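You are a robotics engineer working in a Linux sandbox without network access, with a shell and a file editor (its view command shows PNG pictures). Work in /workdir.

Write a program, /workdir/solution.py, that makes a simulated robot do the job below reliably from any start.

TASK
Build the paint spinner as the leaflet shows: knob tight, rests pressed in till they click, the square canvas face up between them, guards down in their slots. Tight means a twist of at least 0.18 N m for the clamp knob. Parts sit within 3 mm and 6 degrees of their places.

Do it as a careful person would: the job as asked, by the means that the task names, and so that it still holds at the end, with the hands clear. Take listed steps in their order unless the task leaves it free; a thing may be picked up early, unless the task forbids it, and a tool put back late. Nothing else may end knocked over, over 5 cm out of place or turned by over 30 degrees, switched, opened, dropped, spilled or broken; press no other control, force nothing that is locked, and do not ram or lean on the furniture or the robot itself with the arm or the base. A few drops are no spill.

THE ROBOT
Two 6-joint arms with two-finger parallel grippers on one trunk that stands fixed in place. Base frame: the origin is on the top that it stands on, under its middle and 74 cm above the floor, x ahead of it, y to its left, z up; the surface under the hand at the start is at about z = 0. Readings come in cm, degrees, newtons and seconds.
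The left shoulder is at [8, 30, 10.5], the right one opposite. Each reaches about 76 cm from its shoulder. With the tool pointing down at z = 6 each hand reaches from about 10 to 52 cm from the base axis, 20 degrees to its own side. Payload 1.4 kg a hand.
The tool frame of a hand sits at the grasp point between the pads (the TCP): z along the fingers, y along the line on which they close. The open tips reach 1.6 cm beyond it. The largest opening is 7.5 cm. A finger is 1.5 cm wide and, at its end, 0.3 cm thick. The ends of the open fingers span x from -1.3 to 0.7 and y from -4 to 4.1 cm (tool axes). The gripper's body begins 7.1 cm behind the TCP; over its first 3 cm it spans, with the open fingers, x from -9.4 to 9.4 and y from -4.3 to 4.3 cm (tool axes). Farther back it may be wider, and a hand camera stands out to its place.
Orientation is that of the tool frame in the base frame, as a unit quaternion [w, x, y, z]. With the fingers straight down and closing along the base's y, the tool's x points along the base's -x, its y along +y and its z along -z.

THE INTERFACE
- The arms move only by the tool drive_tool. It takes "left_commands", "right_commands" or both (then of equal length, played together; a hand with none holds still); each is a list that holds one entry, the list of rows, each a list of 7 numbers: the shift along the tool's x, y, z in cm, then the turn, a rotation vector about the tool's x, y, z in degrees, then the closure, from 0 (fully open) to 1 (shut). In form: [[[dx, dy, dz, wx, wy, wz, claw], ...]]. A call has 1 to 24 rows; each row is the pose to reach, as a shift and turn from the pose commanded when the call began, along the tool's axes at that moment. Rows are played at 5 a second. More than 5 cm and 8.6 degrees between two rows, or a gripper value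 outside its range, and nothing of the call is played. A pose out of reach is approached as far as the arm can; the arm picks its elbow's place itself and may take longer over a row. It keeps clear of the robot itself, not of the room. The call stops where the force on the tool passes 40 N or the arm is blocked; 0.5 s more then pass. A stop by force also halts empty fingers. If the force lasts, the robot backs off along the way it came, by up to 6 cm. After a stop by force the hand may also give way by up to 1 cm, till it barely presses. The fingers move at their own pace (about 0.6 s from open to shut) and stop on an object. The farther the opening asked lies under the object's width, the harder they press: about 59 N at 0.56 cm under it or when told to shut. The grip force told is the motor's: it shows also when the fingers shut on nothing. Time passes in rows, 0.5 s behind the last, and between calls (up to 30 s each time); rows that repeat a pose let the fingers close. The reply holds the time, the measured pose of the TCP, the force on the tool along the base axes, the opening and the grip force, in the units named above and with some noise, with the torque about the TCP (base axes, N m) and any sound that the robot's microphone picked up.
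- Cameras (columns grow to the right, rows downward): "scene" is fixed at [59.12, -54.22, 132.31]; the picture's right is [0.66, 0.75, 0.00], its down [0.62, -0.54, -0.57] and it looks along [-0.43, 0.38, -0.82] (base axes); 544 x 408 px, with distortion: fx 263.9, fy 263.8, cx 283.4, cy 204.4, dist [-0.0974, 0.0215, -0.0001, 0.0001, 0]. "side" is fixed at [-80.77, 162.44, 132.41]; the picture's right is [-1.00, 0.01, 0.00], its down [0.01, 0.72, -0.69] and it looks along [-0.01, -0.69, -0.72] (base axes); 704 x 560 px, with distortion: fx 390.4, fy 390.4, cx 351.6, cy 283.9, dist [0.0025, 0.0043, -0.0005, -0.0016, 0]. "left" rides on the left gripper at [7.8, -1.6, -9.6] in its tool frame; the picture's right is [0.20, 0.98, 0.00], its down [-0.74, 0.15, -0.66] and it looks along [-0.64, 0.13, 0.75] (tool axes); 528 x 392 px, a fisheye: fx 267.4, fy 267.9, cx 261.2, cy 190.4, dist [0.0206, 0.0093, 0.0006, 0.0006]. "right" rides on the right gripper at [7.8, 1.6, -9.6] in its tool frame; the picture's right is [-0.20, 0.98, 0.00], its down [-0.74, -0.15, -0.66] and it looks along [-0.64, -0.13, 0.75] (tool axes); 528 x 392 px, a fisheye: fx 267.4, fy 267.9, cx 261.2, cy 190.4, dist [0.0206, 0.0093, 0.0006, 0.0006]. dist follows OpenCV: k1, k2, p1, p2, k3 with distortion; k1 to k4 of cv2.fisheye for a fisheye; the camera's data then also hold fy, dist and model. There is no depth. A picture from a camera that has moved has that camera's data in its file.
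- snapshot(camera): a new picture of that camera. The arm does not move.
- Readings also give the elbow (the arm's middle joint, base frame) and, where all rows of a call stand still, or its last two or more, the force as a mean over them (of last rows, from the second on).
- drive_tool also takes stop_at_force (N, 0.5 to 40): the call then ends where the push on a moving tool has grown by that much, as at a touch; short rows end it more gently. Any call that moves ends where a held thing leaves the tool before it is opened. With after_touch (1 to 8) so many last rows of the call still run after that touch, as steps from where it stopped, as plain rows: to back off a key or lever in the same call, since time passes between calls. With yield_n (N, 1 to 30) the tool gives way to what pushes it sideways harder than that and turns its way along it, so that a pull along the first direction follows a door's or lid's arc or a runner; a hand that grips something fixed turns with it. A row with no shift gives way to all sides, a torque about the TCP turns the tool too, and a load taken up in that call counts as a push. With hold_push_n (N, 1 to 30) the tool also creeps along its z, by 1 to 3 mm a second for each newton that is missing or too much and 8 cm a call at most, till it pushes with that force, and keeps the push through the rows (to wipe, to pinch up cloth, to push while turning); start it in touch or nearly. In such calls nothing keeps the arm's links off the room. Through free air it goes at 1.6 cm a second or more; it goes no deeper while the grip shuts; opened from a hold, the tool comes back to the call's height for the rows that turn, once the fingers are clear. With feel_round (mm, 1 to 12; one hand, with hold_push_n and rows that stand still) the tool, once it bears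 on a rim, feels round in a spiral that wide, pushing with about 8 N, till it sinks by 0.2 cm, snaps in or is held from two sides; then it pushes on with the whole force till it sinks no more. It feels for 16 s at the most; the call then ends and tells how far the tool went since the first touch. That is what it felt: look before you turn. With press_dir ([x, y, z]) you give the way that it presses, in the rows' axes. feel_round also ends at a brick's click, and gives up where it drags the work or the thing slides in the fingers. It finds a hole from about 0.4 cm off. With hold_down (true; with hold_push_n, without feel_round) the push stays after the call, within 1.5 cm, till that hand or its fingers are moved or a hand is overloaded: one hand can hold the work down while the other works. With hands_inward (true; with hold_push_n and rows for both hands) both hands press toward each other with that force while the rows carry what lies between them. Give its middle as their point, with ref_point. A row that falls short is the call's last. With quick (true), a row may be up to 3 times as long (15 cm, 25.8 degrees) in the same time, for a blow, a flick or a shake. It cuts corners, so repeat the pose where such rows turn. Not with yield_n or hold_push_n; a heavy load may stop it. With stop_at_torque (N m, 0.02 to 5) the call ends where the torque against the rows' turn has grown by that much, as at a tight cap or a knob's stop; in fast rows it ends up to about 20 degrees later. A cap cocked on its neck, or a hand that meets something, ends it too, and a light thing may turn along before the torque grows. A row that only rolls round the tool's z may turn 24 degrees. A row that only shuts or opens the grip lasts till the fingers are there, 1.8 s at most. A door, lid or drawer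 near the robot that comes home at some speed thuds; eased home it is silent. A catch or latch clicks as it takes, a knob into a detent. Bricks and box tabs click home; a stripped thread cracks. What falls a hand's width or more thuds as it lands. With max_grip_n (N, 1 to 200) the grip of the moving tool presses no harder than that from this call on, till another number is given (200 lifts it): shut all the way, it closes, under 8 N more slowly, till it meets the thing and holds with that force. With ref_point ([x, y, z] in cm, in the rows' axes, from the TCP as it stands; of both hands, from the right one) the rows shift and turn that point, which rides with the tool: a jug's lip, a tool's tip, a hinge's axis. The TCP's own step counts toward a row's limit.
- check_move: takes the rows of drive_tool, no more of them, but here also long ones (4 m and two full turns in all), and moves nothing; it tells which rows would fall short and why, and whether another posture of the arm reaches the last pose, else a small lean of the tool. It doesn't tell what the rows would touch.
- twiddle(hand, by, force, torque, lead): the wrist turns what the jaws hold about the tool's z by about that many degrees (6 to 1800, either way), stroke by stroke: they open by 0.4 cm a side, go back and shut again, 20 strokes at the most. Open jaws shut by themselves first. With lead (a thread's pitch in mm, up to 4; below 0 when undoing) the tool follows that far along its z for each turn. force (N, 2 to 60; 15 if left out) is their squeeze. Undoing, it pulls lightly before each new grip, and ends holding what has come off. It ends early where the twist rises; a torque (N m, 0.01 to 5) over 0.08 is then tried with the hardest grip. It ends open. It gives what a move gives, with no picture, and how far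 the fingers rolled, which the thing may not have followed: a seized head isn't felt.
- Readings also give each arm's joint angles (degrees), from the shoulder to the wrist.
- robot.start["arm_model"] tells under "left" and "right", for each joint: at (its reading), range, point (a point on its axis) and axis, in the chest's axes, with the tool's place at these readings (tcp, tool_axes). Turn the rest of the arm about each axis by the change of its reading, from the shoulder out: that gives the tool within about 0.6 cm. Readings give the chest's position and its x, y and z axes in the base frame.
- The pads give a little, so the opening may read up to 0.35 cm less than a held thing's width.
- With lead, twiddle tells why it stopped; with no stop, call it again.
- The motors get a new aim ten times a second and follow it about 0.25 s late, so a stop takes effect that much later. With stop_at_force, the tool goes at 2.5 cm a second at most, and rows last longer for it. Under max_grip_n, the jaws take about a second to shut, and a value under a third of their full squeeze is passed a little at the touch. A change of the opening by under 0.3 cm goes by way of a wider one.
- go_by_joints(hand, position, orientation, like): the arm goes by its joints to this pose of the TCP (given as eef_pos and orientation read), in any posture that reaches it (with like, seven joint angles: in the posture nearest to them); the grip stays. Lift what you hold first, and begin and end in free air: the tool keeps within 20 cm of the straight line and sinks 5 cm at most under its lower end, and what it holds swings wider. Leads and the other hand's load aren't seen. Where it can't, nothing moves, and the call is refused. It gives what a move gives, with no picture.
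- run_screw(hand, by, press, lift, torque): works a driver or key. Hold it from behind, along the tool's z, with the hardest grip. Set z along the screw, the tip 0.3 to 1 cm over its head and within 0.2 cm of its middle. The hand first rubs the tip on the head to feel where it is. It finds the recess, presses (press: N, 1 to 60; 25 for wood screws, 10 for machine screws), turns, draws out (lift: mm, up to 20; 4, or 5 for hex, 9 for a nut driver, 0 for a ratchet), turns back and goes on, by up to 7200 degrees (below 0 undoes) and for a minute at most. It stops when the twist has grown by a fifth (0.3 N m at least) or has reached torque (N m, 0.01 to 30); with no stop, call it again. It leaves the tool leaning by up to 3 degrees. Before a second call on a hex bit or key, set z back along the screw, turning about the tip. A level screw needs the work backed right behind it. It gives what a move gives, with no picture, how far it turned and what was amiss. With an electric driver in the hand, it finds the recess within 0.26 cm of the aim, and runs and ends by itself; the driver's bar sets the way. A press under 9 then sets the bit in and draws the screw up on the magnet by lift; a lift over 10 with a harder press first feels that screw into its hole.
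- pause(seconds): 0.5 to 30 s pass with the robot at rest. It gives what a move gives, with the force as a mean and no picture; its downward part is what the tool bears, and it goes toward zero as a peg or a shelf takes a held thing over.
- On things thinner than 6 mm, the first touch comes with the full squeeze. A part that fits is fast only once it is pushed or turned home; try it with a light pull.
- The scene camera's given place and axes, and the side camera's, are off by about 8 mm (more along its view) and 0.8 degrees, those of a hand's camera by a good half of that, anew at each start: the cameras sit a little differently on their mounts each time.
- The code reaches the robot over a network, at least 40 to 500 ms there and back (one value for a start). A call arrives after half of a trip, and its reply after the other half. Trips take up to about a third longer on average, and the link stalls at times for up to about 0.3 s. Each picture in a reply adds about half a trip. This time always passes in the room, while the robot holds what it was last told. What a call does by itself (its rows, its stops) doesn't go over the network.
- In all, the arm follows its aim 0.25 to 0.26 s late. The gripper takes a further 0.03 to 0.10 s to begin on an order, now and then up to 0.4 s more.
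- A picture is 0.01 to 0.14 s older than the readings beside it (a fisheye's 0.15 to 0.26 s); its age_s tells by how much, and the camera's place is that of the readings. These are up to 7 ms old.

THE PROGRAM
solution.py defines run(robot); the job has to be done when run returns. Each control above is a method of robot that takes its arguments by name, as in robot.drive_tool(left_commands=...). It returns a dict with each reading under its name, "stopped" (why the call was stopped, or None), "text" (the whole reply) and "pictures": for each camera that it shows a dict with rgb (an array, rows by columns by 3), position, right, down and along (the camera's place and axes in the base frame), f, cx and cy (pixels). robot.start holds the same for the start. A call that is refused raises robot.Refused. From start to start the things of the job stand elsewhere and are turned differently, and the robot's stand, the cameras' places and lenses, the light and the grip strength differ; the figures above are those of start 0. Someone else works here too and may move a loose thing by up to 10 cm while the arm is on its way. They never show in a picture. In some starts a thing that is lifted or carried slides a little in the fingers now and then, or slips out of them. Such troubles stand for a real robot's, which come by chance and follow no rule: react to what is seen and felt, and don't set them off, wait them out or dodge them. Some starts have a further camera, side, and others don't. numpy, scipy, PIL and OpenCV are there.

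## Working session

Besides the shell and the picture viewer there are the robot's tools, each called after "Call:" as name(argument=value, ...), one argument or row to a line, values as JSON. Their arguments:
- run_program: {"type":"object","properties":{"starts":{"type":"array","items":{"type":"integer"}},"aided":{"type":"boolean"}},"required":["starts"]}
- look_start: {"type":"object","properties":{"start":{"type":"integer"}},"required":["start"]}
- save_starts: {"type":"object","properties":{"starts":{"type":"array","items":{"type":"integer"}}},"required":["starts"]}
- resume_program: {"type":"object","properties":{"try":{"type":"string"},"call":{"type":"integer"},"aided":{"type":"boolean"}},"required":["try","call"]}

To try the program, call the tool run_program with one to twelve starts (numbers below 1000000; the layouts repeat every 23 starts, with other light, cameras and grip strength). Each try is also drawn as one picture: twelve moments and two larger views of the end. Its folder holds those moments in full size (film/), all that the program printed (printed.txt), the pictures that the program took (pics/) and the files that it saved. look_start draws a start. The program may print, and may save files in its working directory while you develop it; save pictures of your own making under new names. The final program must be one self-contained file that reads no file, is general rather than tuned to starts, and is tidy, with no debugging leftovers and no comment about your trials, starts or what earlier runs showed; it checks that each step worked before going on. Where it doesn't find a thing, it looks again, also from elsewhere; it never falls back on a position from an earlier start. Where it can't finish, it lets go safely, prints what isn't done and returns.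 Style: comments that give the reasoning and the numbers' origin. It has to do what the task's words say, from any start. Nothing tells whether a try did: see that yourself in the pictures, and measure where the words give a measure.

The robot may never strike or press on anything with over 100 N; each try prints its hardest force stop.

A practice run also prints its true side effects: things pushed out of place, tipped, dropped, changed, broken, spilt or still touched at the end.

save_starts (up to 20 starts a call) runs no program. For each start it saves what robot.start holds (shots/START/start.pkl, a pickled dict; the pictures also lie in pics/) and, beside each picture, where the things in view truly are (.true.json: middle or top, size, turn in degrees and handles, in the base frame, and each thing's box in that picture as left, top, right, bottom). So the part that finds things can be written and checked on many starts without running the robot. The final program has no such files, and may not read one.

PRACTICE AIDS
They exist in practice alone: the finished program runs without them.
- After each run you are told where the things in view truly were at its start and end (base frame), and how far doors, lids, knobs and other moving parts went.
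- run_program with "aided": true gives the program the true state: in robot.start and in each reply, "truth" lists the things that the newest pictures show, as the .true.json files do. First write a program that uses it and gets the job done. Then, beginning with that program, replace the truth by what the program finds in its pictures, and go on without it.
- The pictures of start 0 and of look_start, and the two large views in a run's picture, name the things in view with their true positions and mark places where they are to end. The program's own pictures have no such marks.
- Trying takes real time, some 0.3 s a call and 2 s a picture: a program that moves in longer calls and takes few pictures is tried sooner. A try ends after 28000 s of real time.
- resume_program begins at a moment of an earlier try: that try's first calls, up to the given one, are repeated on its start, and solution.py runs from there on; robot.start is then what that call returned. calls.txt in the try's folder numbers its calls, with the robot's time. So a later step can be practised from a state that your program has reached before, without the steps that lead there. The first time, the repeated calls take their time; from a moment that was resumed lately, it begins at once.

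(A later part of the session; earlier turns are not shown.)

```bash
cd /workdir && cat dev/src/60_*.py
```

```text
# ---------------------------------------------------------------- handling

# The last 2.8 cm of a finger's gripping face, as points (x, z) of the tool frame.
PAD = grid(np.arange(-3, 0.56, 0.05), np.arange(-1.2, 1.61, 0.05))
PAD = PAD[PAD[:, 0] > -0.72 - 0.89 * (1.4 - PAD[:, 1]).clip(0)]
# How far the fingers reach down a part's sides: to 1.5 mm and more above its underside.
BITE = {BEARING: 0.66, SPACER: 1.1, HUB: 1.9, BLACK_ARM: 0.95, ORANGE_ARM: 0.95, KNOB: 1.4, REST: 1.25, GUARD: 2.6}
# How far it is lifted straight: out of its hole or stand and over what lies about.
LIFT = {GUARD: 6.0, CANVAS: 2.5}
# From how far the hand comes in, and goes out, along its fingers.
APPROACH = {CANVAS: 4.6, GUARD: 4.0}
# The height of the point that meets the pin or the hole first.
MOUTH = {ORANGE_ARM: 0.6, REST: -0.9}


def symmetries(kind):
    return turn(2, np.arange(0, 360, 15 if kind.is_round else 360 / kind.turns))


def close_up(kind):
    return GUARD_FACE if kind is GUARD else kind


def grip_width(kind):
    return kind.size[2 if kind is CANVAS else 1]


def side_grasps(kind):
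    """Tool poses that grip a part across its y axis, and what speaks against each. The tool may
    lean about that axis, since the wrist's stop rules out an upright tool far from the shoulder."""
    options = []
    # An arm is held beside its notch, where the other arm is to lie, best with the notch in view.
    places = {0: 0} if kind.is_round else {3: 0, 4.5: 0.4, 6.2: 1, 7.5: 2, -3.4: 1.5, -5.5: 2, -7.4: 3}
    if kind is GUARD:
        places = {x: (x / 6) ** 2 for x in np.arange(-9, 9.1, 1.5)}
    for lean in range(-84, 91, 6):
        tool = hand_down(0, lean)
        pad = PAD @ tool[:3, [0, 2]].T
        low = pad[:, 2].min()
        offset = [-pad[pad[:, 2] < low + BITE[kind], 0].mean(), 0, kind.size[2] - BITE[kind] - low]
        if kind.is_round and not -36 <= lean <= 48:
            offset = kind.middle - place(tool, [-0.15, 0, 1.1])
        options += [(shift([x, 0, 0]) @ shift(offset) @ tool, cost + ((lean - 6) / (45 if kind is GUARD else 22)) ** 2)
                    for x, cost in places.items()]
    tools, costs = map(np.array, zip(*options))
    return tools, tools, tools, costs


def canvas_grasps():
    """The canvas is wider than the hand opens, so it is gripped by its thickness, beside the middle
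    of an edge, where a rest will be. Near the bench the hand has to dip; the canvas then tips by as
    much when the fingers shut. Where it has to dip over the rests too, the far edge is set down first."""
    options = []
    for side, (along, slant), roll, dip, last_dip in itertools.product(
            (-1, 1), [(4, -15), (4, 0), (4.2, 15), (4.6, 30), (5.1, 45)], (-90, 90), range(4, 25, 4), (0, 2.5, 5, 8)):
        at = upright([-5.1, side * along, 0.9], -side * slant)
        taking, holding, leaving = (at @ hand_down(0, 90 - d) @ turn(2, roll) @ shift([0.6, 0, -0.3]) for d in (dip, 0, last_dip))
        rests = place(leaving @ inverse(holding) @ symmetries(CANVAS), [6.35, 0, 0])
        options.append((taking, holding, shift(-rests[:, 2].min() * UP) @ leaving, (dip / 12) ** 2 + (last_dip / 4) ** 2))
    return map(np.array, zip(*options))


class Seat:
    """Where a part may end: `places` in the frame of the bench under its `carrier` (a built-in thing, or else
    the base), what speaks against each, and the `depth` that it slides down from where it first meets it."""

    def __init__(self, bench, carrier, places, depth, costs=0.0, is_final=True):
        self.bench, self.carrier, self.places, self.depth = bench, carrier, places.reshape(-1, 4, 4), depth
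        self.costs, self.is_final = np.zeros(len(self.places)) + costs, is_final

    @property
    def frame(self):
        return flattened(self.carrier.pose) if self.carrier else self.bench.base


class Hold:
    """How a part is to be taken and where to, and then how it sits in the hand. `taking`, `holding` and
    `leaving` are the tool's poses relative to the part before the grip, in it and after it."""

    def __init__(self, arm, thing, source, grasp, opening, way_out, seat, spot, cost):
        self.arm, self.thing, self.kind, self.source = arm, thing, thing.kind, source
        self.taking, self.holding, self.leaving = grasp
        self.opening, self.way_out, self.seat, self.spot, self.cost = opening, way_out, seat, spot, cost
        self.in_tool = inverse(self.holding)
        self.in_camera = inverse(arm.mount()) @ self.in_tool
        self.mouth = MOUTH.get(self.kind, 0) * UP

    @property
    def pose(self):
        return self.arm.tool() @ self.in_tool

    @property
    def goal(self):
        """The part's pose when the fingers are to open."""
        return self.seat.frame @ self.spot @ self.leaving @ inverse(self.holding)

    @property
    def height(self):
        return place(self.pose, self.mouth)[2] - place(self.goal, self.mouth)[2]

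    def tool_at(self, height):
        return shift(height * UP) @ self.goal @ inverse(self.in_tool)


class Hands(Bench):
    """Takes parts up, carries them and brings them over their places."""

    def strain(self, arm, tools, opening, ignore=()):
        """What speaks against each series of tool poses: joints near their stops, things near the
        hand. At a series' first pose the fingertips may all but touch the ground."""
        q = arm.joints_for(tools)
        room = room_in_joints(q).min(-1)
        costs, good = np.full(room.shape, np.inf), room > 2
        if good.any():
            gaps = arm.clearance(q[good], opening, NO_LOAD, ["clutter", *ignore] + ["other arm"] * (not arm.other.is_busy))
            costs[good] = np.where(gaps.min(1) > 0.05, 3 * ramp(gaps[:, 1:].min(1), 0.7, 0) ** 2, np.inf)
        return costs + 2 * ramp(room, 9, 2) ** 2 + (np.nan_to_num(q[..., 0, 4:] / [80, 200]) ** 2).sum(-1)

    def way_out(self, thing):
        """The shift that frees a part: straight up, or aslant from under an overhang."""
        balls, lift = thing.kind.balls(), LIFT.get(thing.kind, 3.0)
        ways = np.array([UP] + [hand_down(0, 180 - slant, yaw)[:3, 2] for slant, yaw in grid([30, 55], range(0, 360, 30))])
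        points = place(thing.pose, balls[:, :3]) + ways[:, None, None] * lift * np.array([0.55, 0.8, 1])[:, None, None]
        gaps = np.min([solid.distance(points) - balls[:, 3] for name, solid in self.solids.items()
                       if not name.startswith((thing.name, "clutter", "stand"))], 0).min((1, 2))
        return lift * ways[0 if gaps[0] > 0.35 else gaps.argmax()]

    def plan_hold(self, thing, seat, arms=None):
        """The best way to take a thing so that the same hand can lower it into its seat, or None."""
        kind, best, back = thing.kind, None, shift(-APPROACH.get(thing.kind, 3.0) / 2 * UP)
        taking, holding, leaving, costs = canvas_grasps() if kind is CANVAS else side_grasps(kind)
        sources = thing.pose @ symmetries(kind)
        if kind.reversible and tilt(thing.pose) > 60:
            sources = np.vstack([sources, kind.turned_over(sources)])
        width, way_out = grip_width(kind), self.way_out(thing)
        for arm in arms or (self.right, self.left):
            at = seat.frame @ seat.places[:, None] @ leaving
            series = [at, shift(0.6 * UP) @ at, at @ back @ back, shift((seat.depth + 2.5) * UP) @ at]
            placing = self.strain(arm, np.stack(series, 2), width + 1, [thing.name]) + seat.costs[:, None]
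            # The right hand does the work where it can, so that the left one is free to watch.
            later = placing.min(0) + costs + (arm is self.left and kind is not GUARD)
            usable = np.flatnonzero(later < min(later.min() + 9, best.cost if best else np.inf))
            for spare, cost in ((2.2, 0), (1.1, 0.6), (0.6, 2)) if len(usable) else ():
                if best and best.cost < later.min() + cost:
                    break
                at = sources[:, None] @ taking[usable]
                series = [at, shift(0.6 * UP * (kind is not CANVAS)) @ at, at @ back, at @ back @ back]
                total = self.strain(arm, np.stack(series, 2), width + spare) + later[usable] + cost
                for tool in thing.bad_grasps:
                    total += 4 * ramp(norm((at - tool)[..., :3, :3]).max(-1), 0.7, 0.2)
                good = np.isfinite(total)
                lifted = shift(np.outer([0, 0.2, 0.6, 1], way_out)) @ at[good][:, None]
                total[good] += 0.5 * self.strain(arm, lifted, width - 0.3, [thing.name])
                i, j = np.unravel_index(total.argmin(), total.shape)
                if total[i, j] < (best.cost if best else np.inf):
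                    k = usable[j]
                    best = Hold(arm, thing, sources[i], (taking[k], holding[k], leaving[k]), width + spare, way_out,
                                seat, seat.places[placing[:, k].argmin()], total[i, j])
        return best

    def sight_loose(self, hold, reach):
        """Where the part lies as this hand's camera sees it, which cancels the errors of the hand's pose."""
        kind, view, screens = close_up(hold.kind), hold.arm.look(), self.screens(hold.thing.name)
        slant = 0.02 if tilt(hold.source) < 5 else 2
        spread = [0.5, 0.5, 0.15 if slant < 1 else 0.5, slant + (kind is GUARD_FACE), slant, 0.01 if kind.is_round else 3]
        starts = [shift([x, y, 0]) @ hold.source for x, y in grid(*[[0, -reach, reach]] * 2)]
        pose, score = max((fit_part(kind, start, [view], spread, (8, 5, 3, 2), screens) for start in starts),
                          key=lambda fit: fit[1] - 0.05 * norm(fit[0][:3, 3] - hold.source[:3, 3]))
        # One picture tells little of the distance, so the part is slid along the line of sight to its known height.
        sight = place(pose, kind.middle) - view.eye
        if slant > 1:
            pose = shift(sight * (place(hold.source, kind.middle) - view.eye - sight)[2] / sight[2]) @ pose
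        note('sight', kind.name, score, pose[:3, 3] - hold.source[:3, 3])
        if score < 0.28:
            raise Lost(f"the {kind.name} is no longer where it was")
        hold.source = pose

    def take(self, hold):
        arm, kind, width = hold.arm, hold.kind, grip_width(hold.kind)
        tool = hold.source @ hold.taking
        self.go(arm, arm.joints_for(tool @ shift(-APPROACH.get(kind, 3.0) * UP)), hold.opening, 3, [arm.joints_for(tool)])
        arm.accept_position()
        self.sight_loose(hold, 0.5)
        for _ in range(3):
            tool = hold.source @ hold.taking
            arm.straight(tool, 0.7, 3)
            arm.settle(tool, UP, 0.1, 2)
            self.sight_loose(hold, 0.25)
            if norm(place(hold.source @ hold.taking, UP) - place(arm.tool(), UP)) < 0.25:
                break
        found = inverse(hold.source) @ arm.tool()
        if kind is CANVAS:
            arm.straight(shift(-8 * tool[2, 2] * UP) @ arm.tool(arm.aim), 0.4, 2, 0, max_grip_n=10)
        if abs(arm.grip(0, 50) - width + 0.1) > 0.4:
            raise Lost(f"the fingers shut to {arm.width} cm on the {kind.name}")
        # The pads centre the part and square it between them; along them it stays as it was found.
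        off = untwist(inverse(hold.taking) @ found) * [1, 0, 1, 0, 1, 0]
        hold.in_tool = inverse(hold.holding @ twist(off))
        hold.in_camera = inverse(arm.mount()) @ hold.in_tool
        note('gripped', arm.width, off)
        self.put(hold.thing, None)
        balls = kind.balls()
        arm.load = np.c_[place(hold.in_tool, balls[:, :3]), balls[:, 3]]
        arm.straight(shift(hold.way_out) @ arm.tool(arm.aim), 0.8, 1)
        self.check_grip(hold)

    @staticmethod
    def check_grip(hold):
        if abs(hold.arm.width - grip_width(hold.kind) + 0.1) > min(0.4, grip_width(hold.kind) / 2):
            raise Lost(f"the {hold.kind.name} has slipped from the fingers")

    def look_anchored(self, arm):
        """A picture whose camera pose is set right by the marks on the tray, if it shows enough of them."""
        view = arm.look()
        sighting = sight_base(view, self.base)
        if not sighting:
            guess = guess_base(view)
            sighting = guess is not None and sight_base(view, flattened(guess), (1, 0.5), 7)
        if sighting:
            off = place(view.pose @ sighting.seen, MARK_POINTS) - place(self.base, MARK_POINTS)
            note('anchor', arm.hand, sighting.marks, off.mean(0))
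            if norm(off[:, :2]).max() > 0.9 and sighting.marks >= 7:
                self.move_base(view.pose @ sighting.seen)
            view.pose, view.doubt = self.base @ inverse(sighting.seen), 0.04
        return view

    def post_watcher(self, arm, points):
        """Puts a hand where its camera sees `points` past the other hand, and from another side than that does."""
        middle, screens = points.mean(0), self.screens() + [arm.other]
        marks = place(self.base, MARK_POINTS)
        other_sight = unit((arm.other.tool() @ arm.other.mount())[:3, 3] - middle)
        q, eyes = self.camera_postures(arm, middle, 24, 50)
        q, eyes = np.vstack([arm.q, q]), np.vstack([(arm.tool() @ arm.mount())[:3, 3], eyes])
        merit = (norm(np.cross(unit(eyes - middle), other_sight)) - norm(eyes - middle) / 40
                 - 0.7 * unit(eyes - middle)[:, 2] ** 2 - np.abs(q - arm.q).max(1) / 600
                 - 2 * ramp(arm.other.gap_to(*arm.balls(q)), 8, 3))
        merit[0] += 0.35
        for i, camera in enumerate(arm.tool(q) @ arm.mount()):
            shown = self.narrow_view[arm].shows(points, camera)
            sharp = ramp(self.sharpness(self.narrow_view[arm], camera, marks), 2.5, 5)
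            for wanted, worth in ((points, 2 * shown), (marks, 1.2 * sharp)):
                merit[i] += np.mean(worth * ~np.any([screen.hides(eyes[i], wanted) for screen in screens], 0))
        if merit.argmax():
            arm.travel(q[merit.argmax()], 0.5, 3)

    def refit(self, thing, views, screens=()):
        """Follows a built-in part that may have shifted or turned a little. Returns how well it fits."""
        kind = close_up(thing.kind)
        screens = [*screens, *self.screens(kind.name), *(self.solids[other.name] for other in self.built(KNOB, REST)
                                                         if other is not thing)]
        pose, score = fit_part(kind, thing.pose, views, [0.25, 0.25, *([0.04, 0.3, 0.3] if " arm" in kind.name else [0.2, 1, 1]), 0.01 if kind.is_round else 5], (8, 5, 3, 2), screens)
        note('refit', kind.name, score, rel(self, pose), tell(thing.kind))
        if score > 0.25:
            self.put(thing, pose)
        return score

    def sight_held(self, hold, views):
        """Measures how the part sits in the hand; views[0] is that hand's own."""
        kind, start = close_up(hold.kind), views[0].pose @ hold.in_camera
        across = np.abs(hold.in_tool[1, :3])
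        spread = np.r_[0.25 - 0.12 * across, 1 + 3 * across] * [1, 1, 1, 1, 1, 0.01 if kind.is_round else 1]
        pose, score = fit_part(kind, start, views, spread, (8, 5, 3, 2, 1.5), self.screens() + [hold.arm])
        note('held', kind.name, score, untwist(inverse(start) @ pose), rel(self, pose), tell(hold.kind))
        hold.in_camera, hold.in_tool = inverse(views[0].pose) @ pose, inverse(hold.arm.tool()) @ pose
        return score

    def bring(self, hold, height):
        """Moves the held part through free air till its mouth is exactly over its place."""
        hold.arm.straight(hold.tool_at(height), 0.7, 3)
        hold.arm.settle(hold.tool_at(height), place(hold.in_tool, hold.mouth), 0.05)

    def slide(self, hold, height, step=0.4, **options):
        """Takes the held part straight down or up."""
        arm = hold.arm
        tool = arm.tool(arm.aim)
        way = place(hold.goal, hold.mouth) + height * UP - place(tool @ hold.in_tool, hold.mouth)
        stopped = arm.straight(shift(way) @ tool, step, 2, **options)
        note('slide', height, rel(self, hold.pose), sense(arm), tell(hold.kind))
        return stopped

    def spin(self, angle):
        """Notes that the cross has turned, with all that is on it."""
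        axis = shift(self.built(ORANGE_ARM)[0].pose[:3, 3])
        for thing in self.built(BLACK_ARM, ORANGE_ARM, KNOB, REST, CANVAS):
            self.put(thing, axis @ turn(2, angle) @ inverse(axis) @ thing.pose)

    def sight_cross(self, views, screens=()):
        """Follows the cross, which spins at a touch. The orange arm tells roughly how far it has turned."""
        for orange in self.built(ORANGE_ARM):
            angles = np.arange(-88, 90, 2)
            points = place(orange.pose @ turn(2, angles), grid(np.r_[-8:-2, 3:9], [-1.1, 0, 1.1], [1.2]))
            like = sum(view.likeness("orange", sample(view.smooth, view.pixels(points)) / 64) * view.shows(points)
                       for view in views)
            self.spin(angles[(like.sum(1) - 0.03 * np.abs(angles)).argmax()])
        for thing in self.built(BLACK_ARM, ORANGE_ARM):
            self.put(thing, shift(ARM_Z * UP) @ flattened(thing.pose))
            self.refit(thing, views, screens)
        for rest in self.built(REST):
            self.put(rest, min(self.holes(), key=lambda hole: norm(hole[2][:3, 3] - rest.middle))[2])

    def holes(self):
        """The four places for rests: the arm, the turn to its end, and the pose there with x pointing outward."""
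        return [(thing, end, flattened(thing.pose) @ turn(2, end) @ shift([HOLE_AT, 0, KNOB_Z]))
                for thing in self.built(ORANGE_ARM, BLACK_ARM) for end in (0, 180)]

    def carry(self, hold):
        """Carries the part over its place and posts the other hand to watch."""
        arm, corners = hold.arm, hold.kind.balls()[:, :3]
        self.go(arm, arm.joints_for(hold.tool_at(hold.seat.depth + 2.5)), None, 2, [arm.joints_for(hold.tool_at(0))])
        self.check_grip(hold)
        arm.accept_position()
        if not arm.other.is_busy:
            self.post_watcher(arm.other, place(shift(-UP) @ hold.pose, self.rng.permutation(corners)[:16]))

    def aim(self, hold):
        views = [self.look_anchored(arm) for arm in (hold.arm, hold.arm.other)]
        self.sight_held(hold, views)
        if hold.seat.carrier and hold.height > hold.seat.depth + 1.3:
            self.sight_cross(views, [hold.arm, Solid(hold.pose @ shift(hold.kind.middle), hold.kind.size / 2)])

    def hover(self, hold):
        """Brings the part to 3 mm over where it first meets its seat, measuring twice on the way."""
        for height in (0.55, 0.3):
            self.aim(hold)
            self.bring(hold, hold.seat.depth + height)

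    @staticmethod
    def feel(hold):
        """Has a part that bears on a rim feel round for its way in. Returns whether it sank."""
        arm, before = hold.arm, hold.height
        down = -chain(arm.hand, arm.command)[-1][2, :3]
        arm.send(np.array([arm.command] * 2), hold_push_n=7, feel_round=4, press_dir=down.tolist())
        arm.forget_command()
        note('felt', hold.height - before, sense(arm), tell(hold.kind))
        return hold.height < before - 0.3

    def insert(self, hold):
        """Lowers the part into its seat. It first goes 5.5 mm in, which makes about 8 N if it bears on the rim
        instead. Arm and fingers give by more than their readings tell, so the cameras judge which it is."""
        depth = hold.seat.depth
        for _ in range(4):
            self.hover(hold)
            self.slide(hold, depth - 0.55)
            self.aim(hold)
            is_free = hold.height < depth - 0.3
            for _ in range(3):
                if not (is_free or self.feel(hold) or hold.height < 0.25):
                    break
                self.slide(hold, -0.35, stop_at_force=12)
                if hold.height < 0.25:
                    return self.ease(hold.arm)
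                is_free = False
            self.slide(hold, depth + 2, 0.7)
            hold.arm.accept_position()
        raise Trouble(f"the {hold.kind.name} does not go into its place")

    @staticmethod
    def ease(arm):
        """Takes the push off a hand, so that it does not jump when the fingers open."""
        arm.aim, arm.last_way = arm.q, np.zeros(6)
        arm.follow([arm.q - arm.pushing(arm.force[2] * arm.is_adrift)], 1)

    def set_down(self, hold):
        self.slide(hold, -0.25, 0.6, stop_at_force=10)
        self.ease(hold.arm)

    def let_go(self, hold):
        arm, kind = hold.arm, hold.kind
        arm.grip(grip_width(kind) + 1.2)
        arm.load = NO_LOAD
        self.put(hold.thing, hold.seat.frame @ hold.spot)
        arm.retreat(APPROACH.get(kind, 3.0))

    def put_back(self, hold):
        """Returns a part that is in the hand to where it was taken from."""
        hold.seat = Seat(self, None, inverse(self.base) @ hold.source, hold.way_out[2] - 2.5, is_final=False)
        hold.spot, hold.leaving = hold.seat.places[0], hold.taking
        self.go(hold.arm, hold.arm.joints_for(hold.tool_at(hold.way_out[2])), None, 2)
        self.bring(hold, hold.way_out[2] - 1)
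        self.set_down(hold)
        self.let_go(hold)
```

```bash
cd /workdir && cat dev/src/70_*.py
```

```text
# ---------------------------------------------------------------- building

class Builder(Hands):
    """The leaflet's steps."""

    def steps(self):
        bearing, spacer = BEARING.size[2], SPACER.size[2]
        on_pin = [("lower bearing", BEARING, SEAT_Z), ("spacer", SPACER, SEAT_Z + bearing),
                  ("upper bearing", BEARING, SEAT_Z + bearing + spacer), ("hub", HUB, HUB_Z)]
        return ([(name, functools.partial(self.plan_round, kind, z, PIN_TOP), self.insert) for name, kind, z in on_pin]
                + [("black arm", self.plan_black_arm, self.insert), ("orange arm", self.plan_orange_arm, self.insert),
                   # The knob slips 6 mm over the stud before its thread takes.
                   ("knob", functools.partial(self.plan_round, KNOB, STUD_TOP - 0.6, STUD_TOP), self.screw_on)]
                + [(f"rest {n}", self.plan_rest, self.press_in) for n in (1, 2, 3, 4)]
                + [("canvas", self.plan_canvas, self.lay_canvas)]
                + [(f"guard {n}", self.plan_guard, self.insert) for n in (1, 2, 3, 4)])

    def install(self, plan, finish):
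        """One step: takes a part, puts it in and looks whether it sits right. After a mishap it begins anew."""
        for attempt in range(7):
            hold = None
            try:
                hold = plan()
                note('==', hold.thing.name, hold.arm.hand, hold.cost, hold.taking[:3, 2], hold.taking[:3, 3], hold.opening, rel(self, hold.goal))
                self.take(hold)
                self.carry(hold)
                (finish if hold.seat.is_final else self.set_down)(hold)
                self.let_go(hold)
                self.free_helper()
                if hold.seat.is_final and self.confirm(hold):
                    return
            except Trouble as trouble:
                note('TROUBLE', repr(trouble))
                self.recover(hold, trouble)
                if not hold and attempt > 1:
                    raise
        raise Trouble("seven attempts failed")

    def recover(self, hold, trouble):
        """Empties the hands, draws them back, and looks at what has become of the part."""
        if hold and len(hold.arm.load) and not isinstance(trouble, Lost):
            self.put_back(hold)
        elif hold:
            hold.arm.load = NO_LOAD
            hold.arm.grip(min(hold.opening, hold.arm.width + 1))
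            hold.arm.retreat(3.5)
        self.free_helper()
        if not hold:
            return
        if isinstance(trouble, Lost):
            self.put(hold.thing, None)
            self.look_again(np.array([hold.source[:3, 3], hold.arm.tool()[:3, 3]]))
        else:
            hold.thing.is_sure = False
            hold.arm.own_margin += 0.2 * isinstance(trouble, OutOfReach)
        for thing in self.loose(hold.kind):
            if norm(thing.pose[:3, 3] - hold.source[:3, 3]) < 1:
                thing.bad_grasps = hold.thing.bad_grasps + [hold.source @ hold.taking]

    def confirm(self, hold):
        """Whether the cameras find the part in its place. If they don't at once, they look from elsewhere."""
        thing, home = hold.thing, hold.thing.pose
        thing.is_built_in = True
        views = [self.look_anchored(arm) for arm in (hold.arm, hold.arm.other)]
        for _ in range(3):
            self.put(thing, home)
            self.sight_cross(views, self.arms)
            home = thing.pose
            score = self.refit(thing, views, self.arms)
            if score > 0.25 and norm((thing.pose - home)[:3, 3]) < 0.6 and tilt(thing.pose) < 4:
                if thing.kind not in (BLACK_ARM, ORANGE_ARM):
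                    self.put(thing, home)
                return True
            views = [self.anchored(view) for view in self.look_closely(thing, 2)]
        self.put(thing, None)
        self.look_again(np.array([thing.middle, hold.source[:3, 3]]))
        return False

    def plan_way(self, thing, seat):
        """A hold that brings a thing into its seat. Where there is none, it is first laid on a free spot
        in front of the robot, turned about as it is to end, where either hand can take it anew."""
        hold = self.plan_hold(thing, seat)
        if not hold:
            kind, balls = thing.kind, thing.kind.balls()[:, :3]
            x, y, yaw = grid([17, 21, 25], range(-24, 13, 6), range(0, 360, 30)).T
            places = upright(np.c_[x, y, 0 * x], yaw)
            gaps = np.min([solid.distance(place(places, balls)).min(1) for name, solid in self.solids.items()
                           if not name.startswith(("bench", "clutter", thing.name))], 0)
            askew = np.abs(wrap(yaw - heading((seat.frame @ seat.places[seat.costs.argmin()])[:3, 0]), 180))
            costs = askew / 20 * (not kind.is_round) + 3 * ramp(gaps, 6, 2)
            places = inverse(self.base) @ places[gaps > 2]
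            hold = len(places) and self.plan_hold(thing, Seat(self, None, places, 1, costs[gaps > 2], False))
        if not hold:
            raise Trouble(f"no hand can take the {thing.kind.name}")
        return hold

    # Bearings, spacer, hub and arms

    def plan_round(self, kind, z, top):
        return self.plan_way(self.find(kind), Seat(self, None, shift(z * UP) @ symmetries(kind), top - z))

    def plan_black_arm(self):
        """It may lie at any turn, so one is chosen at which the orange arm is easy to lay across it."""
        black, orange = self.find(BLACK_ARM), self.find(ORANGE_ARM)
        places = upright(ARM_Z * UP, np.arange(0, 360, 15))
        holds = [self.plan_hold(orange, Seat(self, None, spot @ turn(2, [90, 270]), 2)) for spot in places[:12]]
        costs = [hold.cost if hold else 8 for hold in holds]
        return self.plan_way(black, Seat(self, None, places, STUD_TOP - ARM_Z, costs * 2))

    def plan_orange_arm(self):
        seat = Seat(self, self.built(BLACK_ARM)[0], upright(ARM_Z * UP, [90, 270]), STUD_TOP - ARM_Z - MOUTH[ORANGE_ARM])
        return self.plan_way(self.find(ORANGE_ARM), seat)

    # The knob

    @staticmethod
    def can_turn_knob(arm, q):
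        is_free = room_in_joints(q) > 3
        if is_free.any():
            is_free[is_free] = arm.clearance(q[is_free], 4.4, NO_LOAD, ("hub", "black", "orange", "knob", "other arm")) > 0.7
        return is_free

    def knob_stroke(self, arm, knob, holdings):
        """The longest clockwise turn of the knob that the arm can make with any of these grips, as tool poses."""
        tools = knob @ turn(2, np.arange(355, -180, -5))[None] @ holdings[:, None]
        q = arm.joints_for(tools)
        is_free = self.can_turn_knob(arm, q)
        strokes = [(i, first, min(first + 34, run.stop)) for i, row in enumerate(is_free)
                   for (run,) in ndimage.find_objects(ndimage.label(row)[0]) for first in range(run.start, run.stop)]
        i, first, last = max(strokes, key=lambda s: s[2] - s[1] - np.ptp(q[s[0], s[1]:s[2], :5], axis=0).sum() / 40
                             - np.abs(q[s[0], s[1]:s[2], 5]).max() / 40)
        return tools[i, first:last]

    def block_cross(self, arm, sweep):
        """The hub spins freely, so the free hand's shut fingers go down between two arms of the cross.
        It leans far out, to stay clear of the other arm in all the postures of `sweep`."""
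        draw, count = self.rng.uniform, 4000
        around = draw(-180, 180, count)
        tips = place(self.base @ turn(2, around), [7, 0, ARM_Z - 0.1])
        inward = heading(self.base[:3, 3] - tips)
        tools = shift(tips) @ hand_down(draw(-180, 180, count), draw(30, 75, count), inward + draw(-50, 50, count)) @ shift(-1.5 * UP)
        series = np.stack([tools, tools @ shift(-2 * UP), tools @ shift(-5 * UP)], 1)
        q = arm.joints_for(series)
        good = np.flatnonzero(room_in_joints(q).min(1) > 3)[:400]
        gaps = arm.clearance(q[good], 0.1, ignore=["other arm"]).min(1)
        good, gaps = good[gaps > 0.6], gaps[gaps > 0.6]
        if not len(good):
            raise Trouble("the free hand cannot reach the cross")
        own, own_radii = arm.balls(q[good][:, ::2], 0.1)
        apart = np.min([arm.other.gap_to(own, own_radii, posture) for posture in sweep], (0, 2))
        best = (np.minimum(gaps, 1.5) + np.minimum(apart, 3) - np.abs(q[good, 0] - arm.q).max(1) / 300).argmax()
        note('block', len(good), gaps[best], apart[best], q[good[best], 0])
        arm.travel(q[good[best], 2], 0.1)
        arm.is_busy = True
        arm.straight(tools[good[best]], 1.2, 2)

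    def free_helper(self):
        """The hand that has kept the cross still lets go of it."""
        for arm in self.arms:
            if arm.is_busy:
                arm.is_busy = False
                if arm.width > 1:
                    self.ease(arm)
                    arm.grip(4.2)
                arm.retreat(4.5)

    def screw_on(self, hold):
        """Runs the knob down its 6.4 turns, stroke by stroke, and then twists it tight. Until it clamps the arms,
        only the friction of a 12 N push (8 mm too deep) keeps the hub from turning along."""
        self.insert(hold)
        arm, knob = hold.arm, upright(hold.pose[:3, 3])
        first = knob @ turn(2, -np.arange(0, 170, 5)) @ inverse(knob) @ arm.tool(arm.aim)
        first = first[:max(2, np.minimum.accumulate(self.can_turn_knob(arm, arm.joints_for(first))).sum())]
        stroke = self.knob_stroke(arm, knob, side_grasps(KNOB)[0][12:21])
        note('stroke', len(first), len(stroke), stroke[0][:3, 2], arm.joints_for(stroke[[0, -1]]))
        self.block_cross(arm.other, arm.joints_for(np.vstack([first[::3], stroke[::3], stroke[-1:]])))
        arm.load, turned, is_down = NO_LOAD, 0, False
        while turned < 4500:
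            tools = shift(-min(PITCH * turned / 360, 0.8) * UP) @ (stroke if turned else first)
            if turned:
                self.regrip_knob(arm, tools)
            rows = arm.joints_for(shift(-0.8 * UP) @ tools)
            turned += 5 * (len(tools) - 1)
            if is_down:
                # Friction puts the torque reading out by 0.1 N m, and part of the twist is lost under
                # the knob, so it is taken to 0.4 N m for the 0.18 that are asked.
                for row in rows[1:]:
                    arm.follow([row], 1, 0)
                    note(' twist', sense(arm), tell(KNOB, BLACK_ARM, HUB))
                    if abs(arm.torque[2]) > 0.4:
                        return self.ease(arm)
            else:
                # Near the end the strokes are slower, so that the stop does not come too late.
                stride = 3 if turned < 1900 else 2
                is_down = arm.follow(np.vstack([rows[1::stride], rows[-1]]), 0, 0, stop_at_torque=0.15, quick=True)
            note(' turned', turned, arm.tool()[2, 3], sense(arm), tell(KNOB, BLACK_ARM, HUB))
        raise Trouble("the knob does not come tight")

    def regrip_knob(self, arm, tools):
        """Takes the push off, opens, rolls back along a stroke and shuts again."""
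        if arm.is_adrift:
            self.ease(arm)
            arm.grip(4.4)
            arm.retreat(2.5)
        else:
            arm.follow([arm.joints_for(shift(0.8 * UP) @ arm.tool(arm.aim))] * 3, 0, [0, 0, 4.4])
        back = arm.joints_for(tools[::-1])
        back = back[np.abs(back[:, 5] - arm.aim[5]).argmin():]
        rows = np.vstack([back[1::3], back[-1], back[-1], back[-1]])
        arm.follow(rows, 0, np.r_[np.full(len(rows) - 1, 4.4), 0], quick=True, max_grip_n=30)

    def turn_cross(self, angle):
        """Turns the finished cross by its knob."""
        if not angle:
            return
        holdings = (symmetries(KNOB)[:, None] @ side_grasps(KNOB)[0][12:21]).reshape(-1, 1, 4, 4)
        arc = turn(2, np.linspace(0, angle, int(abs(angle) / 7) + 3))
        back = shift(-3 * UP)

        def knob():
            return upright([*self.built(ORANGE_ARM)[0].pose[:2, 3], KNOB_Z])

        costs = []
        for arm in self.arms:
            start, end = knob() @ holdings, knob() @ arc[-1] @ holdings
            costs.append(self.strain(arm, np.hstack([start, start @ back]), 4.8)
                         + self.strain(arm, np.hstack([knob() @ arc[::4] @ holdings, end, end @ back]), 4.8,
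                                       ("black", "orange", "rest")))
        i, j = np.unravel_index(np.argmin(costs), np.shape(costs))
        if np.isinf(costs[i][j]):
            if abs(angle) < 30:
                raise Trouble("no hand can turn the cross")
            return self.turn_cross(angle / 2) or self.turn_cross(angle / 2)
        arm = self.arms[i]
        self.grip_cross(arm, lambda: knob() @ holdings[j, 0], 15)
        arm.follow(arm.paced(arm.joints_for(knob() @ arc @ holdings[j, 0]), 2), 1)
        self.spin(angle)
        self.free_helper()

    def grip_cross(self, arm, tool, force):
        """Grips the cross at the pose that the function `tool` gives, after a last look at how it stands."""
        self.go(arm, arm.joints_for(tool() @ shift(-3 * UP)), 4.8, 3, [arm.joints_for(tool())])
        arm.accept_position()
        planned = tool()
        self.sight_cross([self.look_anchored(each) for each in self.arms], self.arms)
        if norm((tool() - planned)[:3, 3]) > 1.5:
            raise Trouble("the cross does not stand as it did")
        arm.is_busy = True
        arm.straight(tool(), 0.7, 2)
        arm.settle(tool(), UP, 0.12, 2)
        if not 2.2 < arm.grip(0, force) < 3.4:
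            raise Trouble(f"the fingers shut to {arm.width} cm on the cross")
        note('cross gripped', arm.hand, sense(arm), tell(ORANGE_ARM))

    # The rests

    def has_rest(self, pose):
        return any(norm(rest.pose[:3, 3] - pose[:3, 3]) < 2 for rest in self.built(REST))

    def steadying(self, number):
        """Tool poses that grip the cross at its hole of this number: by the rest there, or by the arm's end."""
        hole = self.holes()[number][2]
        return hole @ upright((0.1 if self.has_rest(hole) else -1.4) * UP, [[0], [180]]) @ side_grasps(REST)[0][8:23]

    def plan_rest(self):
        """The cross spins at a touch, and the hub tips by 15 degrees on its bearings if one end is pushed down.
        So the cross is turned till one hand can hold the end opposite a free hole for the other."""
        rest, options = self.find(REST), []
        helper = max(self.arms, key=lambda arm: norm(rest.middle - arm.foot) + 15 * SIDE[arm.hand])
        for angle in range(-180, 180, 15):
            self.spin(angle)
            for number, (_, _, hole) in enumerate(self.holes()):
                away = hole[:3, 0] @ unit(hole[:3, 3] - helper.foot)
                if away > 0.4 and not self.has_rest(hole):
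                    tools = self.steadying(number ^ 1).reshape(-1, 1, 4, 4)
                    costs = self.strain(helper, tools @ shift(np.outer([0, -1.5, -3], UP)), 4.8) + 3 * tools[:, 0, 2, 2]
                    options.append((costs.min() - 2 * away + bool(angle) + abs(angle) / 200, angle, number, costs.argmin()))
            self.spin(-angle)
        cost, angle, number, grasp = min(options)
        note('steady', cost, angle, number, grasp)
        if np.isinf(cost):
            raise Trouble("no hand can steady the cross")
        self.turn_cross(angle)
        self.grip_cross(helper, lambda: self.steadying(number ^ 1).reshape(-1, 4, 4)[grasp], 50)
        carrier, end, _ = self.holes()[number]
        seat = Seat(self, carrier, turn(2, end) @ shift([HOLE_AT, 0, KNOB_Z]) @ symmetries(REST), -MOUTH[REST])
        hold = self.plan_hold(rest, seat, [helper.other])
        if not hold:
            raise Trouble("no hand can take the rest")
        return hold

    def bear_down(self, force):
        """Both hands push straight down with this force, at the same time."""
        rows = {}
        for arm in self.arms:
            goal = arm.aim + arm.droop + arm.pushing(force)
            rows.update(arm.rows(np.linspace(arm.command, goal, 5)[[1, 2, 3, 4, 4, 4]], [0] * 6))
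        reply = self.robot.drive_tool(**rows)
        for arm in self.arms:
            arm.take_readings(reply)
            if reply["stopped"]:
                arm.forget_command()
        note('bear', force, *[(sense(arm), (arm.tool() - arm.tool(arm.aim))[:3, 3]) for arm in self.arms], tell(ORANGE_ARM, REST))

    def press_in(self, hold):
        """Feels the peg into its hole and presses till it clicks, while the other hand balances the cross."""
        arm = hold.arm
        arm.heard_click = False
        for _ in range(5):
            self.hover(hold)
            self.slide(hold, hold.seat.depth - 0.1)
            self.bear_down(7)
            if self.feel(hold) or hold.height < 0.5:
                for force in (12, 17, 22, 27, 32):
                    if not arm.heard_click and max(norm(each.force) for each in self.arms) < 31:
                        self.bear_down(force)
            self.bear_down(0)
            if arm.heard_click:
                return self.ease(arm)
            self.slide(hold, hold.seat.depth + 2.5, 0.7)
            arm.accept_position()
        raise Trouble("the rest does not click")

    # Canvas and guards

    def plan_canvas(self):
        """The canvas is held by an edge with a nearly level hand, so the cross is turned to suit that hand."""
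        canvas, options = self.find(CANVAS), []
        seat = Seat(self, self.built(ORANGE_ARM)[0], shift(CANVAS_Z * UP) @ symmetries(CANVAS), 1.2)
        for angle in range(-40, 50, 10):
            self.spin(angle)
            hold = self.plan_hold(canvas, seat)
            options.append((hold.cost + 0.3 * bool(angle) if hold else np.inf, angle))
            self.spin(-angle)
        note('canvas', options)
        self.turn_cross(min(options)[1])
        hold = self.plan_hold(canvas, seat)
        if not hold:
            raise Trouble("no hand can take the canvas")
        return hold

    def lay_canvas(self, hold):
        """The far edge goes down between the pins first. Then the hand sinks as it opens, and the canvas lies flat."""
        arm = hold.arm
        self.hover(hold)
        self.slide(hold, -0.15)
        raised = place(hold.pose, hold.holding[:3, 3])[2] - hold.holding[2, 3] - CANVAS_Z
        arm.grip(grip_width(CANVAS) + 0.5)
        arm.straight(shift(-max(raised, 0.05) * UP) @ arm.tool(arm.aim), 0.25, 1)

    def plan_guard(self):
        """The slot farthest from the robot comes first, while no guard is in the way."""
        self.find(GUARD)
        slots = turn(2, [0, 90, 180, 270]) @ upright([SLOT_AT, 0, TRAY_Z], 90)
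        for slot in sorted(slots, key=lambda slot: -(self.base @ slot)[:3, 3] @ [1, -0.3, 0]):
            if all(norm((guard.pose - self.base @ slot)[:3, 3]) > 3 for guard in self.built(GUARD)):
                seat = Seat(self, None, slot @ symmetries(GUARD), POST_TOP - TRAY_Z)
                holds = list(filter(None, (self.plan_hold(guard, seat) for guard in self.loose(GUARD))))
                if holds:
                    return min(holds, key=lambda hold: hold.cost)
        raise Trouble("no hand can bring a guard to a free slot")


def run(robot):
    builder = Builder(robot)
    steps = builder.steps()
    try:
        builder.survey()
        while steps:
            builder.install(*steps[0][1:])
            checkpoint('done ' + steps[0][0], builder)
            steps.pop(0)
    except (Trouble, robot.Refused) as trouble:
        print(f"Stopped: {trouble}. Not done: {', '.join(name for name, *_ in steps)}.")
    for arm in sorted(builder.arms, key=lambda arm: -arm.tool()[2, 3]):
        try:
            builder.park(arm)
        except (Trouble, robot.Refused) as trouble:
            print(f"The {arm.hand} arm is not parked: {trouble}.")
```

```bash
cd /workdir && cat dev/harness.py dev/ed.py dev/build.py dev/fake.py dev/two.sh; echo ------; cat dev/t7.py; echo ------; cat dev/x/e11.py
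```

```text
# ======================= development harness (not in the final program)
import pickle as _pk, time as _tm, traceback as _tb
np.set_printoptions(precision=2, suppress=True, linewidth=170)
class Rec:
    def __init__(s, robot):
        s._r = robot; s.start = robot.start; s.Refused = robot.Refused; s.log = []; s.truth = {}; s.time = 0; s.n = s.n0 = 0; s.last_truth = []; s.real = {}
        s._note('start', {}, robot.start)
    def _note(s, n, k, r):
        s.time = r.get('time', s.time)
        if r.get('truth'):
            s.last_truth = r['truth']
            for t in r['truth']:
                L = s.truth.setdefault(t['name'], [])
                L[:] = [u for u in L if norm(np.subtract(u['centre'], t['centre'])) > 1.5] + [t]
        c = dict(r); c['pictures'] = {h: dict(p, rgb=cv2.imencode('.png', p['rgb'])[1]) for h, p in r.get('pictures', {}).items()}
        s.log.append((n, k, c))
    def __getattr__(s, n):
        def f(**k):
            t = _tm.time(); s.n += 1
            try: r = getattr(s._r, n)(**k)
            except s._r.Refused as e:
                s.log.append((n, k, {'refused': str(e)})); raise
            s.real[n] = s.real.get(n, 0) + _tm.time() - t
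            s._note(n, k, r)
            if r.get('stopped'): note('stopped:', r['stopped'][:150])
            for l in r.get('text', '').split('\n'):
                if n != 'snapshot' and not l.startswith(('time', 'left_', 'right_', 'chest', 'head', 'stopped', 'left joints', 'right joints', 'hardest', 'stops so')): note('text:', l[:300])
            return r
        return f
REC = None
def note(*a): print('[%d %.0fs]' % (REC.n, REC.time) if REC else '', *[round(float(x), 2) if isinstance(x, (float, np.floating)) else x for x in a], file=_NOTES, flush=True)
import sys as _sys
_NOTES = _sys.stdout
class _P(_pk.Pickler):
    def persistent_id(s, o):
        if isinstance(o, Rec): return 'REC'
        if isinstance(o, Kind): return [k for k, v in globals().items() if v is o][0]
        if isinstance(o, type) and globals().get(o.__name__) is o: return o.__name__
class _U(_pk.Unpickler):
    def persistent_load(s, n): return globals()[n]
def checkpoint(label, b, *more):
    note('CHECKPOINT', label)
    if hasattr(type(REC._r), 'is_replay'): return
    keep = b.views, b.sightings; b.views, b.sightings = [], {a: [] for a in b.arms}
    _P(open('state%d.pkl' % REC.n, 'wb')).dump((REC.n, REC.truth, b, more)); b.views, b.sightings = keep
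def restore(path):
    REC.n, REC.truth, b, more = _U(open('/workdir/runs/%s/state%d.pkl' % path, 'rb')).load(); REC.n0 = REC.n
    return (b, *more)
TN={'bearing':'ball bearing','spacer':'brass spacer','hub':'spinner hub','black arm':'black spinner arm','orange arm':'orange spinner arm','knob':'clamp knob','rest':'canvas rest','canvas':'square canvas','guard':'splash guard'}
def tell(*kinds):
    if 'spinner base' not in REC.truth: return ''
    tb=REC.truth['spinner base'][-1]; B=inverse(upright([*tb['centre'][:2],0],tb['yaw']+90)); out=''
    for kind in kinds:
      for t in REC.last_truth:
        p=place(B,np.array(t['centre']))
        if t['name']==TN[kind.name] and norm(p[:2])<15: out+=' | %s %.1f,%.1f z%s y%d t%d'%(kind.name[:3],*p[:2],t['foot_top_z'][0],wrap(t['yaw']-tb['yaw']-90),t['tilt'])
    return out
def rel(b,P): return '(%.2f %.2f %.2f t%.1f y%.1f)'%(*untwist(inverse(b.base)@P)[:3],tilt(P),heading((inverse(b.base)@P)[:3,0]))
def sense(arm): return 'F%d,%d,%d M%.2f w%.2f'%(*arm.force.round(0),arm.reply[arm.hand+'_wrist_torque'][2],arm.width)
_run = run
def run(robot):
    global REC, _NOTES
    live = not hasattr(type(robot), 'is_replay')
    if live: _NOTES = open('notes.txt', 'w')
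    REC = Rec(robot); t = _tm.time(); c = _tm.process_time()
    try: _run(REC)
    except Exception:
        if not live: raise
        print(_tb.format_exc().splitlines()[-1][-150:]); note(_tb.format_exc())
    note('real', round(_tm.time() - t), 'cpu', round(_tm.process_time() - c), {k: round(v) for k, v in REC.real.items()})
    if live: _pk.dump(REC.log, open('log.pkl', 'wb'))
import glob
def edit(n,*pairs):
    p=glob.glob('/workdir/dev/src/%s*.py'%n)[0] if isinstance(n,int) else n; s=open(p).read()
    for a,b in zip(pairs[::2],pairs[1::2]):
        if isinstance(a,tuple):
            assert s.count(a[0])==1,(s.count(a[0]),a[0]); i=s.index(a[0]); j=s.index(a[1],i+1) if a[1] else len(s); s=s[:i]+b+s[j:]
        else:
            assert s.count(a)==1,(s.count(a),a); s=s.replace(a,b)
    open(p,'w').write(s)
import glob,sys
src=''.join(open(f).read() for f in sorted(glob.glob('/workdir/dev/src/*.py')))
for f in sys.argv[1:]: src+='\n'+open(f).read()
src+=open('/workdir/dev/harness.py').read()
compile(src,'solution.py','exec'); open('/workdir/solution.py','w').write(src)
# kinematic stand-in that only checks that the code runs: python3 dev/fake.py run call
import pickle,numpy as np,time,sys; sys.path.insert(0,'/workdir/dev')
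from replay import dec
G={};exec(compile(open('solution.py').read().replace('raise Lost(','str('),'solution.py','exec'),G)
L=pickle.load(open('runs/%s/log.pkl'%sys.argv[1],'rb'))
class F:
    is_replay=True; Refused=ValueError
    def __init__(s):
        s.start=dec(L[0][2]); s.r=[r for n,k,r in L if n=='drive_tool'][-1]; s.r['stopped']=None; s.r['text']+=' click'; s.T={}
        s.pics={h:dec(r)['pictures'][h] for n,k,r in L[-2:] for h in r['pictures']}; s.start['pictures']=s.pics; s.start.update({k:v for k,v in s.r.items() if k!='pictures'})
        s.M={}
        for h in G['SIDE']:
            a=G['Arm'](s,h,{}); s.T[h]=G['chain'](h,a.q)[-1]; s.M[h]=a.read_mount
    def drive_tool(s,**k):
        for h in G['SIDE']:
            if h+'_commands' in k:
                r=np.array(k[h+'_commands'][0][-1]); s.T[h]=s.T[h]@G['twist'](r[:6]); q=G['joints_of'](h,s.T[h]); g=-G['SIDE'][h]
                s.r.update({h+'_joint angles':[g*q[0],q[1],0,q[2],q[3],90+g*q[4],g*q[5]],h+'_eef_pos':s.T[h][:3,3],h+'_grip_width':7.5*(1-r[6])}); s.r['time']+=len(k[h+'_commands'][0])/5+.7
        return dict(s.r)
    def snapshot(s,camera):
        C=s.T[camera]@s.M[camera]; return {'pictures':{camera:dict(s.pics[camera],rgb=s.pics[camera]['rgb']*0,position=C[:3,3],right=C[:3,0],down=C[:3,1],along=C[:3,2])}}
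def _f(s,k): return s.loose(k)[0]
G['Bench'].find=_f
G['run'](F())
export OMP_NUM_THREADS=1 OPENBLAS_NUM_THREADS=1; python3 $1 0 $2 > /tmp/a 2>&1 & python3 $1 1 $2 > /tmp/b 2>&1; wait; cat /tmp/a /tmp/b
------
import sys,json; sys.path.insert(0,'dev')
from lib import *
from lib import _R
def scene(s):
    r=_R(); r.start=pickle.load(open(f'shots/{s}/start.pkl','rb')); b=Hands(r); T={}
    for f in glob.glob(f'shots/{s}/**/*.true.json',recursive=True):
        J=json.load(open(f))
        for t in (J if isinstance(J,list) else [v for v in J.values() if isinstance(v,list)][0]):
            if t not in T.setdefault(t['name'],[]) and all(u['centre']!=t['centre'] for u in T[t['name']]): T[t['name']].append(t)
    t=T['spinner base'][0]; b.base=upright([*t['centre'][:2],0],t['yaw']+90); b.add_base(); b.set_wall(b.base[1,3]-49)
    del b.solids['unseen']; b.solids['leaflets']=Solid.spanning([0,b.wall_y+20,-1],[25,b.wall_y+66,32],shift([b.base[0,3]+15,0,0])@turn(1,25))
    for k in KINDS:
        for t in T.get(TN.get(k.name,'spinner parts board'),[]):
            th=Thing(k,true_pose({'W':np.eye(4)},k,t),1); th.tilt=t['tilt']; b.put(th,th.pose)
    g=b.loose(GUARD); b.solids['stand']=Solid(upright([*np.mean([x.middle for x in g],0)[:2],2],heading(g[0].pose[:3,0])),[6.3,7.7,2])
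    b.solids['pedestal']=Solid(shift([*b.loose(CANVAS)[0].middle[:2],1.6]),[3.1,3.1,1.6],True)
    return b
def desc(h):
    if not h: return 'NONE'
    z=h.taking[:3,2]; return '%s%d/%.1f'%(h.arm.hand[0],np.degrees(np.arcsin(-z[2])) if h.kind is CANVAS else np.degrees(np.arctan2(z[0],-z[2])),h.cost)
if __name__=='__main__':
  for s in range(int(sys.argv[1]),23,2):
    b=scene(s); out=[]; t0=time.time()
    for k,z,rise in ((BEARING,2.5,3.5),(SPACER,3.3,2.7),(HUB,2.5,3.5),(BLACK_ARM,6.1,3.1),(ORANGE_ARM,6.1,3.1),(KNOB,7.3,1.9),(REST,7.3,1.4)):
        out.append(k.name[:3].upper())
        for i,th in enumerate(sorted(b.loose(k),key=lambda t:t.middle[1])):
            G=b.base@shift(z*UP); S=symmetries(k)
            if k is BLACK_ARM: G=G@turn(2,45)
            if k is ORANGE_ARM: G=G@turn(2,-45)
            if k is REST: G=G@turn(2,90*i)@shift([7.08,0,0])
            if k is GUARD: G=G@turn(2,[-90,0,180,90][i])@shift([11.8,0,0])@turn(2,90)
            h=None
            for m in (2.3,1.7,1.1) if th.tilt<5 else ():
                b.right.own_margin=b.left.own_margin=m; h=b.plan_hold(th,G@S,rise)
                if h: break
            out.append((desc(h)+('' if m==2.3 else '!%.1f'%m)) if th.tilt<5 else 'T')
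            if k is CANVAS: out.append('any:'+desc(b.plan_hold(th,G@symmetries(HUB),rise)))
            b.put(th,G if k is GUARD else None)
    print(s,b.base[:2,3].round(),*out,round(time.time()-t0),flush=True)
------
FEEL=False
def run(robot):
    global FEEL
    b,h=restore(('017_start7',354)); arm=h.arm; b.sightings={a:[] for a in b.arms}
    axis=shift(arm.tool()[:3,3]*0+place(arm.tool()@inverse(side_grasps(KNOB)[0][15]),np.zeros(3))); T=arm.tool()
    arm.follow(arm.joints_for(axis@turn(2,-np.arange(4,33,4))@inverse(axis)@T),2); note('more',sense(arm),tell(KNOB,BLACK_ARM,HUB))
    arm.follow([arm.q],1); h.mouth=0*UP; b.let_go(h); arm.other.straight(arm.other.tool()@shift(-5*UP),1)
    h.thing.is_built_in=True; b.put(h.thing,b.base@shift([-.1,0,7.65]))
    V=[b.look_anchored(a) for a in b.arms]
    for th in b.built(BLACK_ARM,ORANGE_ARM):
        t=REC.truth[TN[th.kind.name]][-1]; b.put(th,upright([*th.pose[:2,3],ARM_Z],t['yaw'])); b.refit(th,V,[arm])
    b.park(b.left)
    def sight(h):
        v=[b.look_anchored(h.arm)]; b.sight_held(h,v); body=Solid(h.pose@shift(h.kind.middle),h.kind.size/2)
        for th in b.built(BLACK_ARM,ORANGE_ARM):
            b.put(th,shift(ARM_Z*UP)@flattened(th.pose)); b.refit(th,v,[body])
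    for i,(th,end) in enumerate(itertools.product(b.built(ORANGE_ARM,BLACK_ARM),(0,180))):
        h=b.plan_hold(b.find(REST),b.rest_seat(th,end)); arm=h.arm
        note('==',h.thing.name,arm.hand,h.cost,h.taking[:3,2],rel(b,h.goal),rel(b,th.pose))
        b.take(h); b.go(arm,arm.joints_for(h.tool_at(3.4)),None,2); arm.accept_position()
        def say(w): note(w,'tip',rel(b,h.pose@shift(h.mouth)),sense(arm),tell(th.kind,REST)); return 'click' in arm.reply['text']
        for k,off in enumerate([(0,0),(0,.15),(0,-.15)]):
            sight(h); b.bring(h,1.3); b.sight_held(h,[b.look_anchored(arm)]); b.bring(h,1.15)
            F=h.seat.frame@turn(2,end)@shift([.7,0,3.4])
            def to(a,d,step=.35):
                tool=arm.tool(arm.aim); p=place(F@turn(1,a),[HOLE_AT-.7+off[0],off[1],KNOB_Z-3.4-d])
                arm.straight(shift(p-place(tool@h.in_tool,h.mouth))@tool,step,2); return say('to %s %s want %s'%(a,d,place(inverse(b.base),p)))
            ok=False
            for a,d in [(0,0),(4,.1),(9,.2),(10,.7),(11,1.2),(12,1.6),(13,2),(13,2.4)]:
                ok=to(a,d)
                if a in (4,9): arm.look()
                if ok or arm.force[2]>23: break
            if not ok:
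                to(10,.6); arm.send(np.array([arm.command]*2),hold_push_n=20,feel_round=3); ok=say('felt')
                arm.forget_command(); arm.send(np.linspace(arm.q,arm.joints_for(shift(UP)@arm.tool()),4)[1:],stop_at_force=.5); say('synced')
            if ok: break
            b.slide(h,3.4,.7); arm.accept_position()
        if not ok: return
        to(10,.9,.6); arm.straight(F@turn(1,-9)@inverse(F)@arm.tool(arm.aim),.6,2); say('back')
        b.let_go(h); h.thing.is_built_in=True; b.put(h.thing,h.seat.frame@turn(2,end)@shift([HOLE_AT,0,KNOB_Z]))
        V=[b.look_anchored(arm)]
        for t in b.built(BLACK_ARM,ORANGE_ARM,REST): b.refit(t,V)
    checkpoint('pressed',b)
    c=b.find(CANVAS); th=b.built(ORANGE_ARM)[0]
    h=b.plan_hold(c,Seat(b,th,shift(CANVAS_Z*UP)@symmetries(CANVAS),1.2))
    if h: b.install(h)
    for yaw in (0,-90,90,180):
        s=Seat(b,None,turn(2,yaw)@shift([SLOT_AT,0,TRAY_Z])@turn(2,90)@symmetries(GUARD),POST_TOP-TRAY_Z)
        H=[h for h in [b.plan_hold(g,s) for g in b.loose(GUARD)] if h]; note('guards',yaw,[round(h.cost,1) for h in H])
        if H: b.install(min(H,key=lambda h:h.cost))
```

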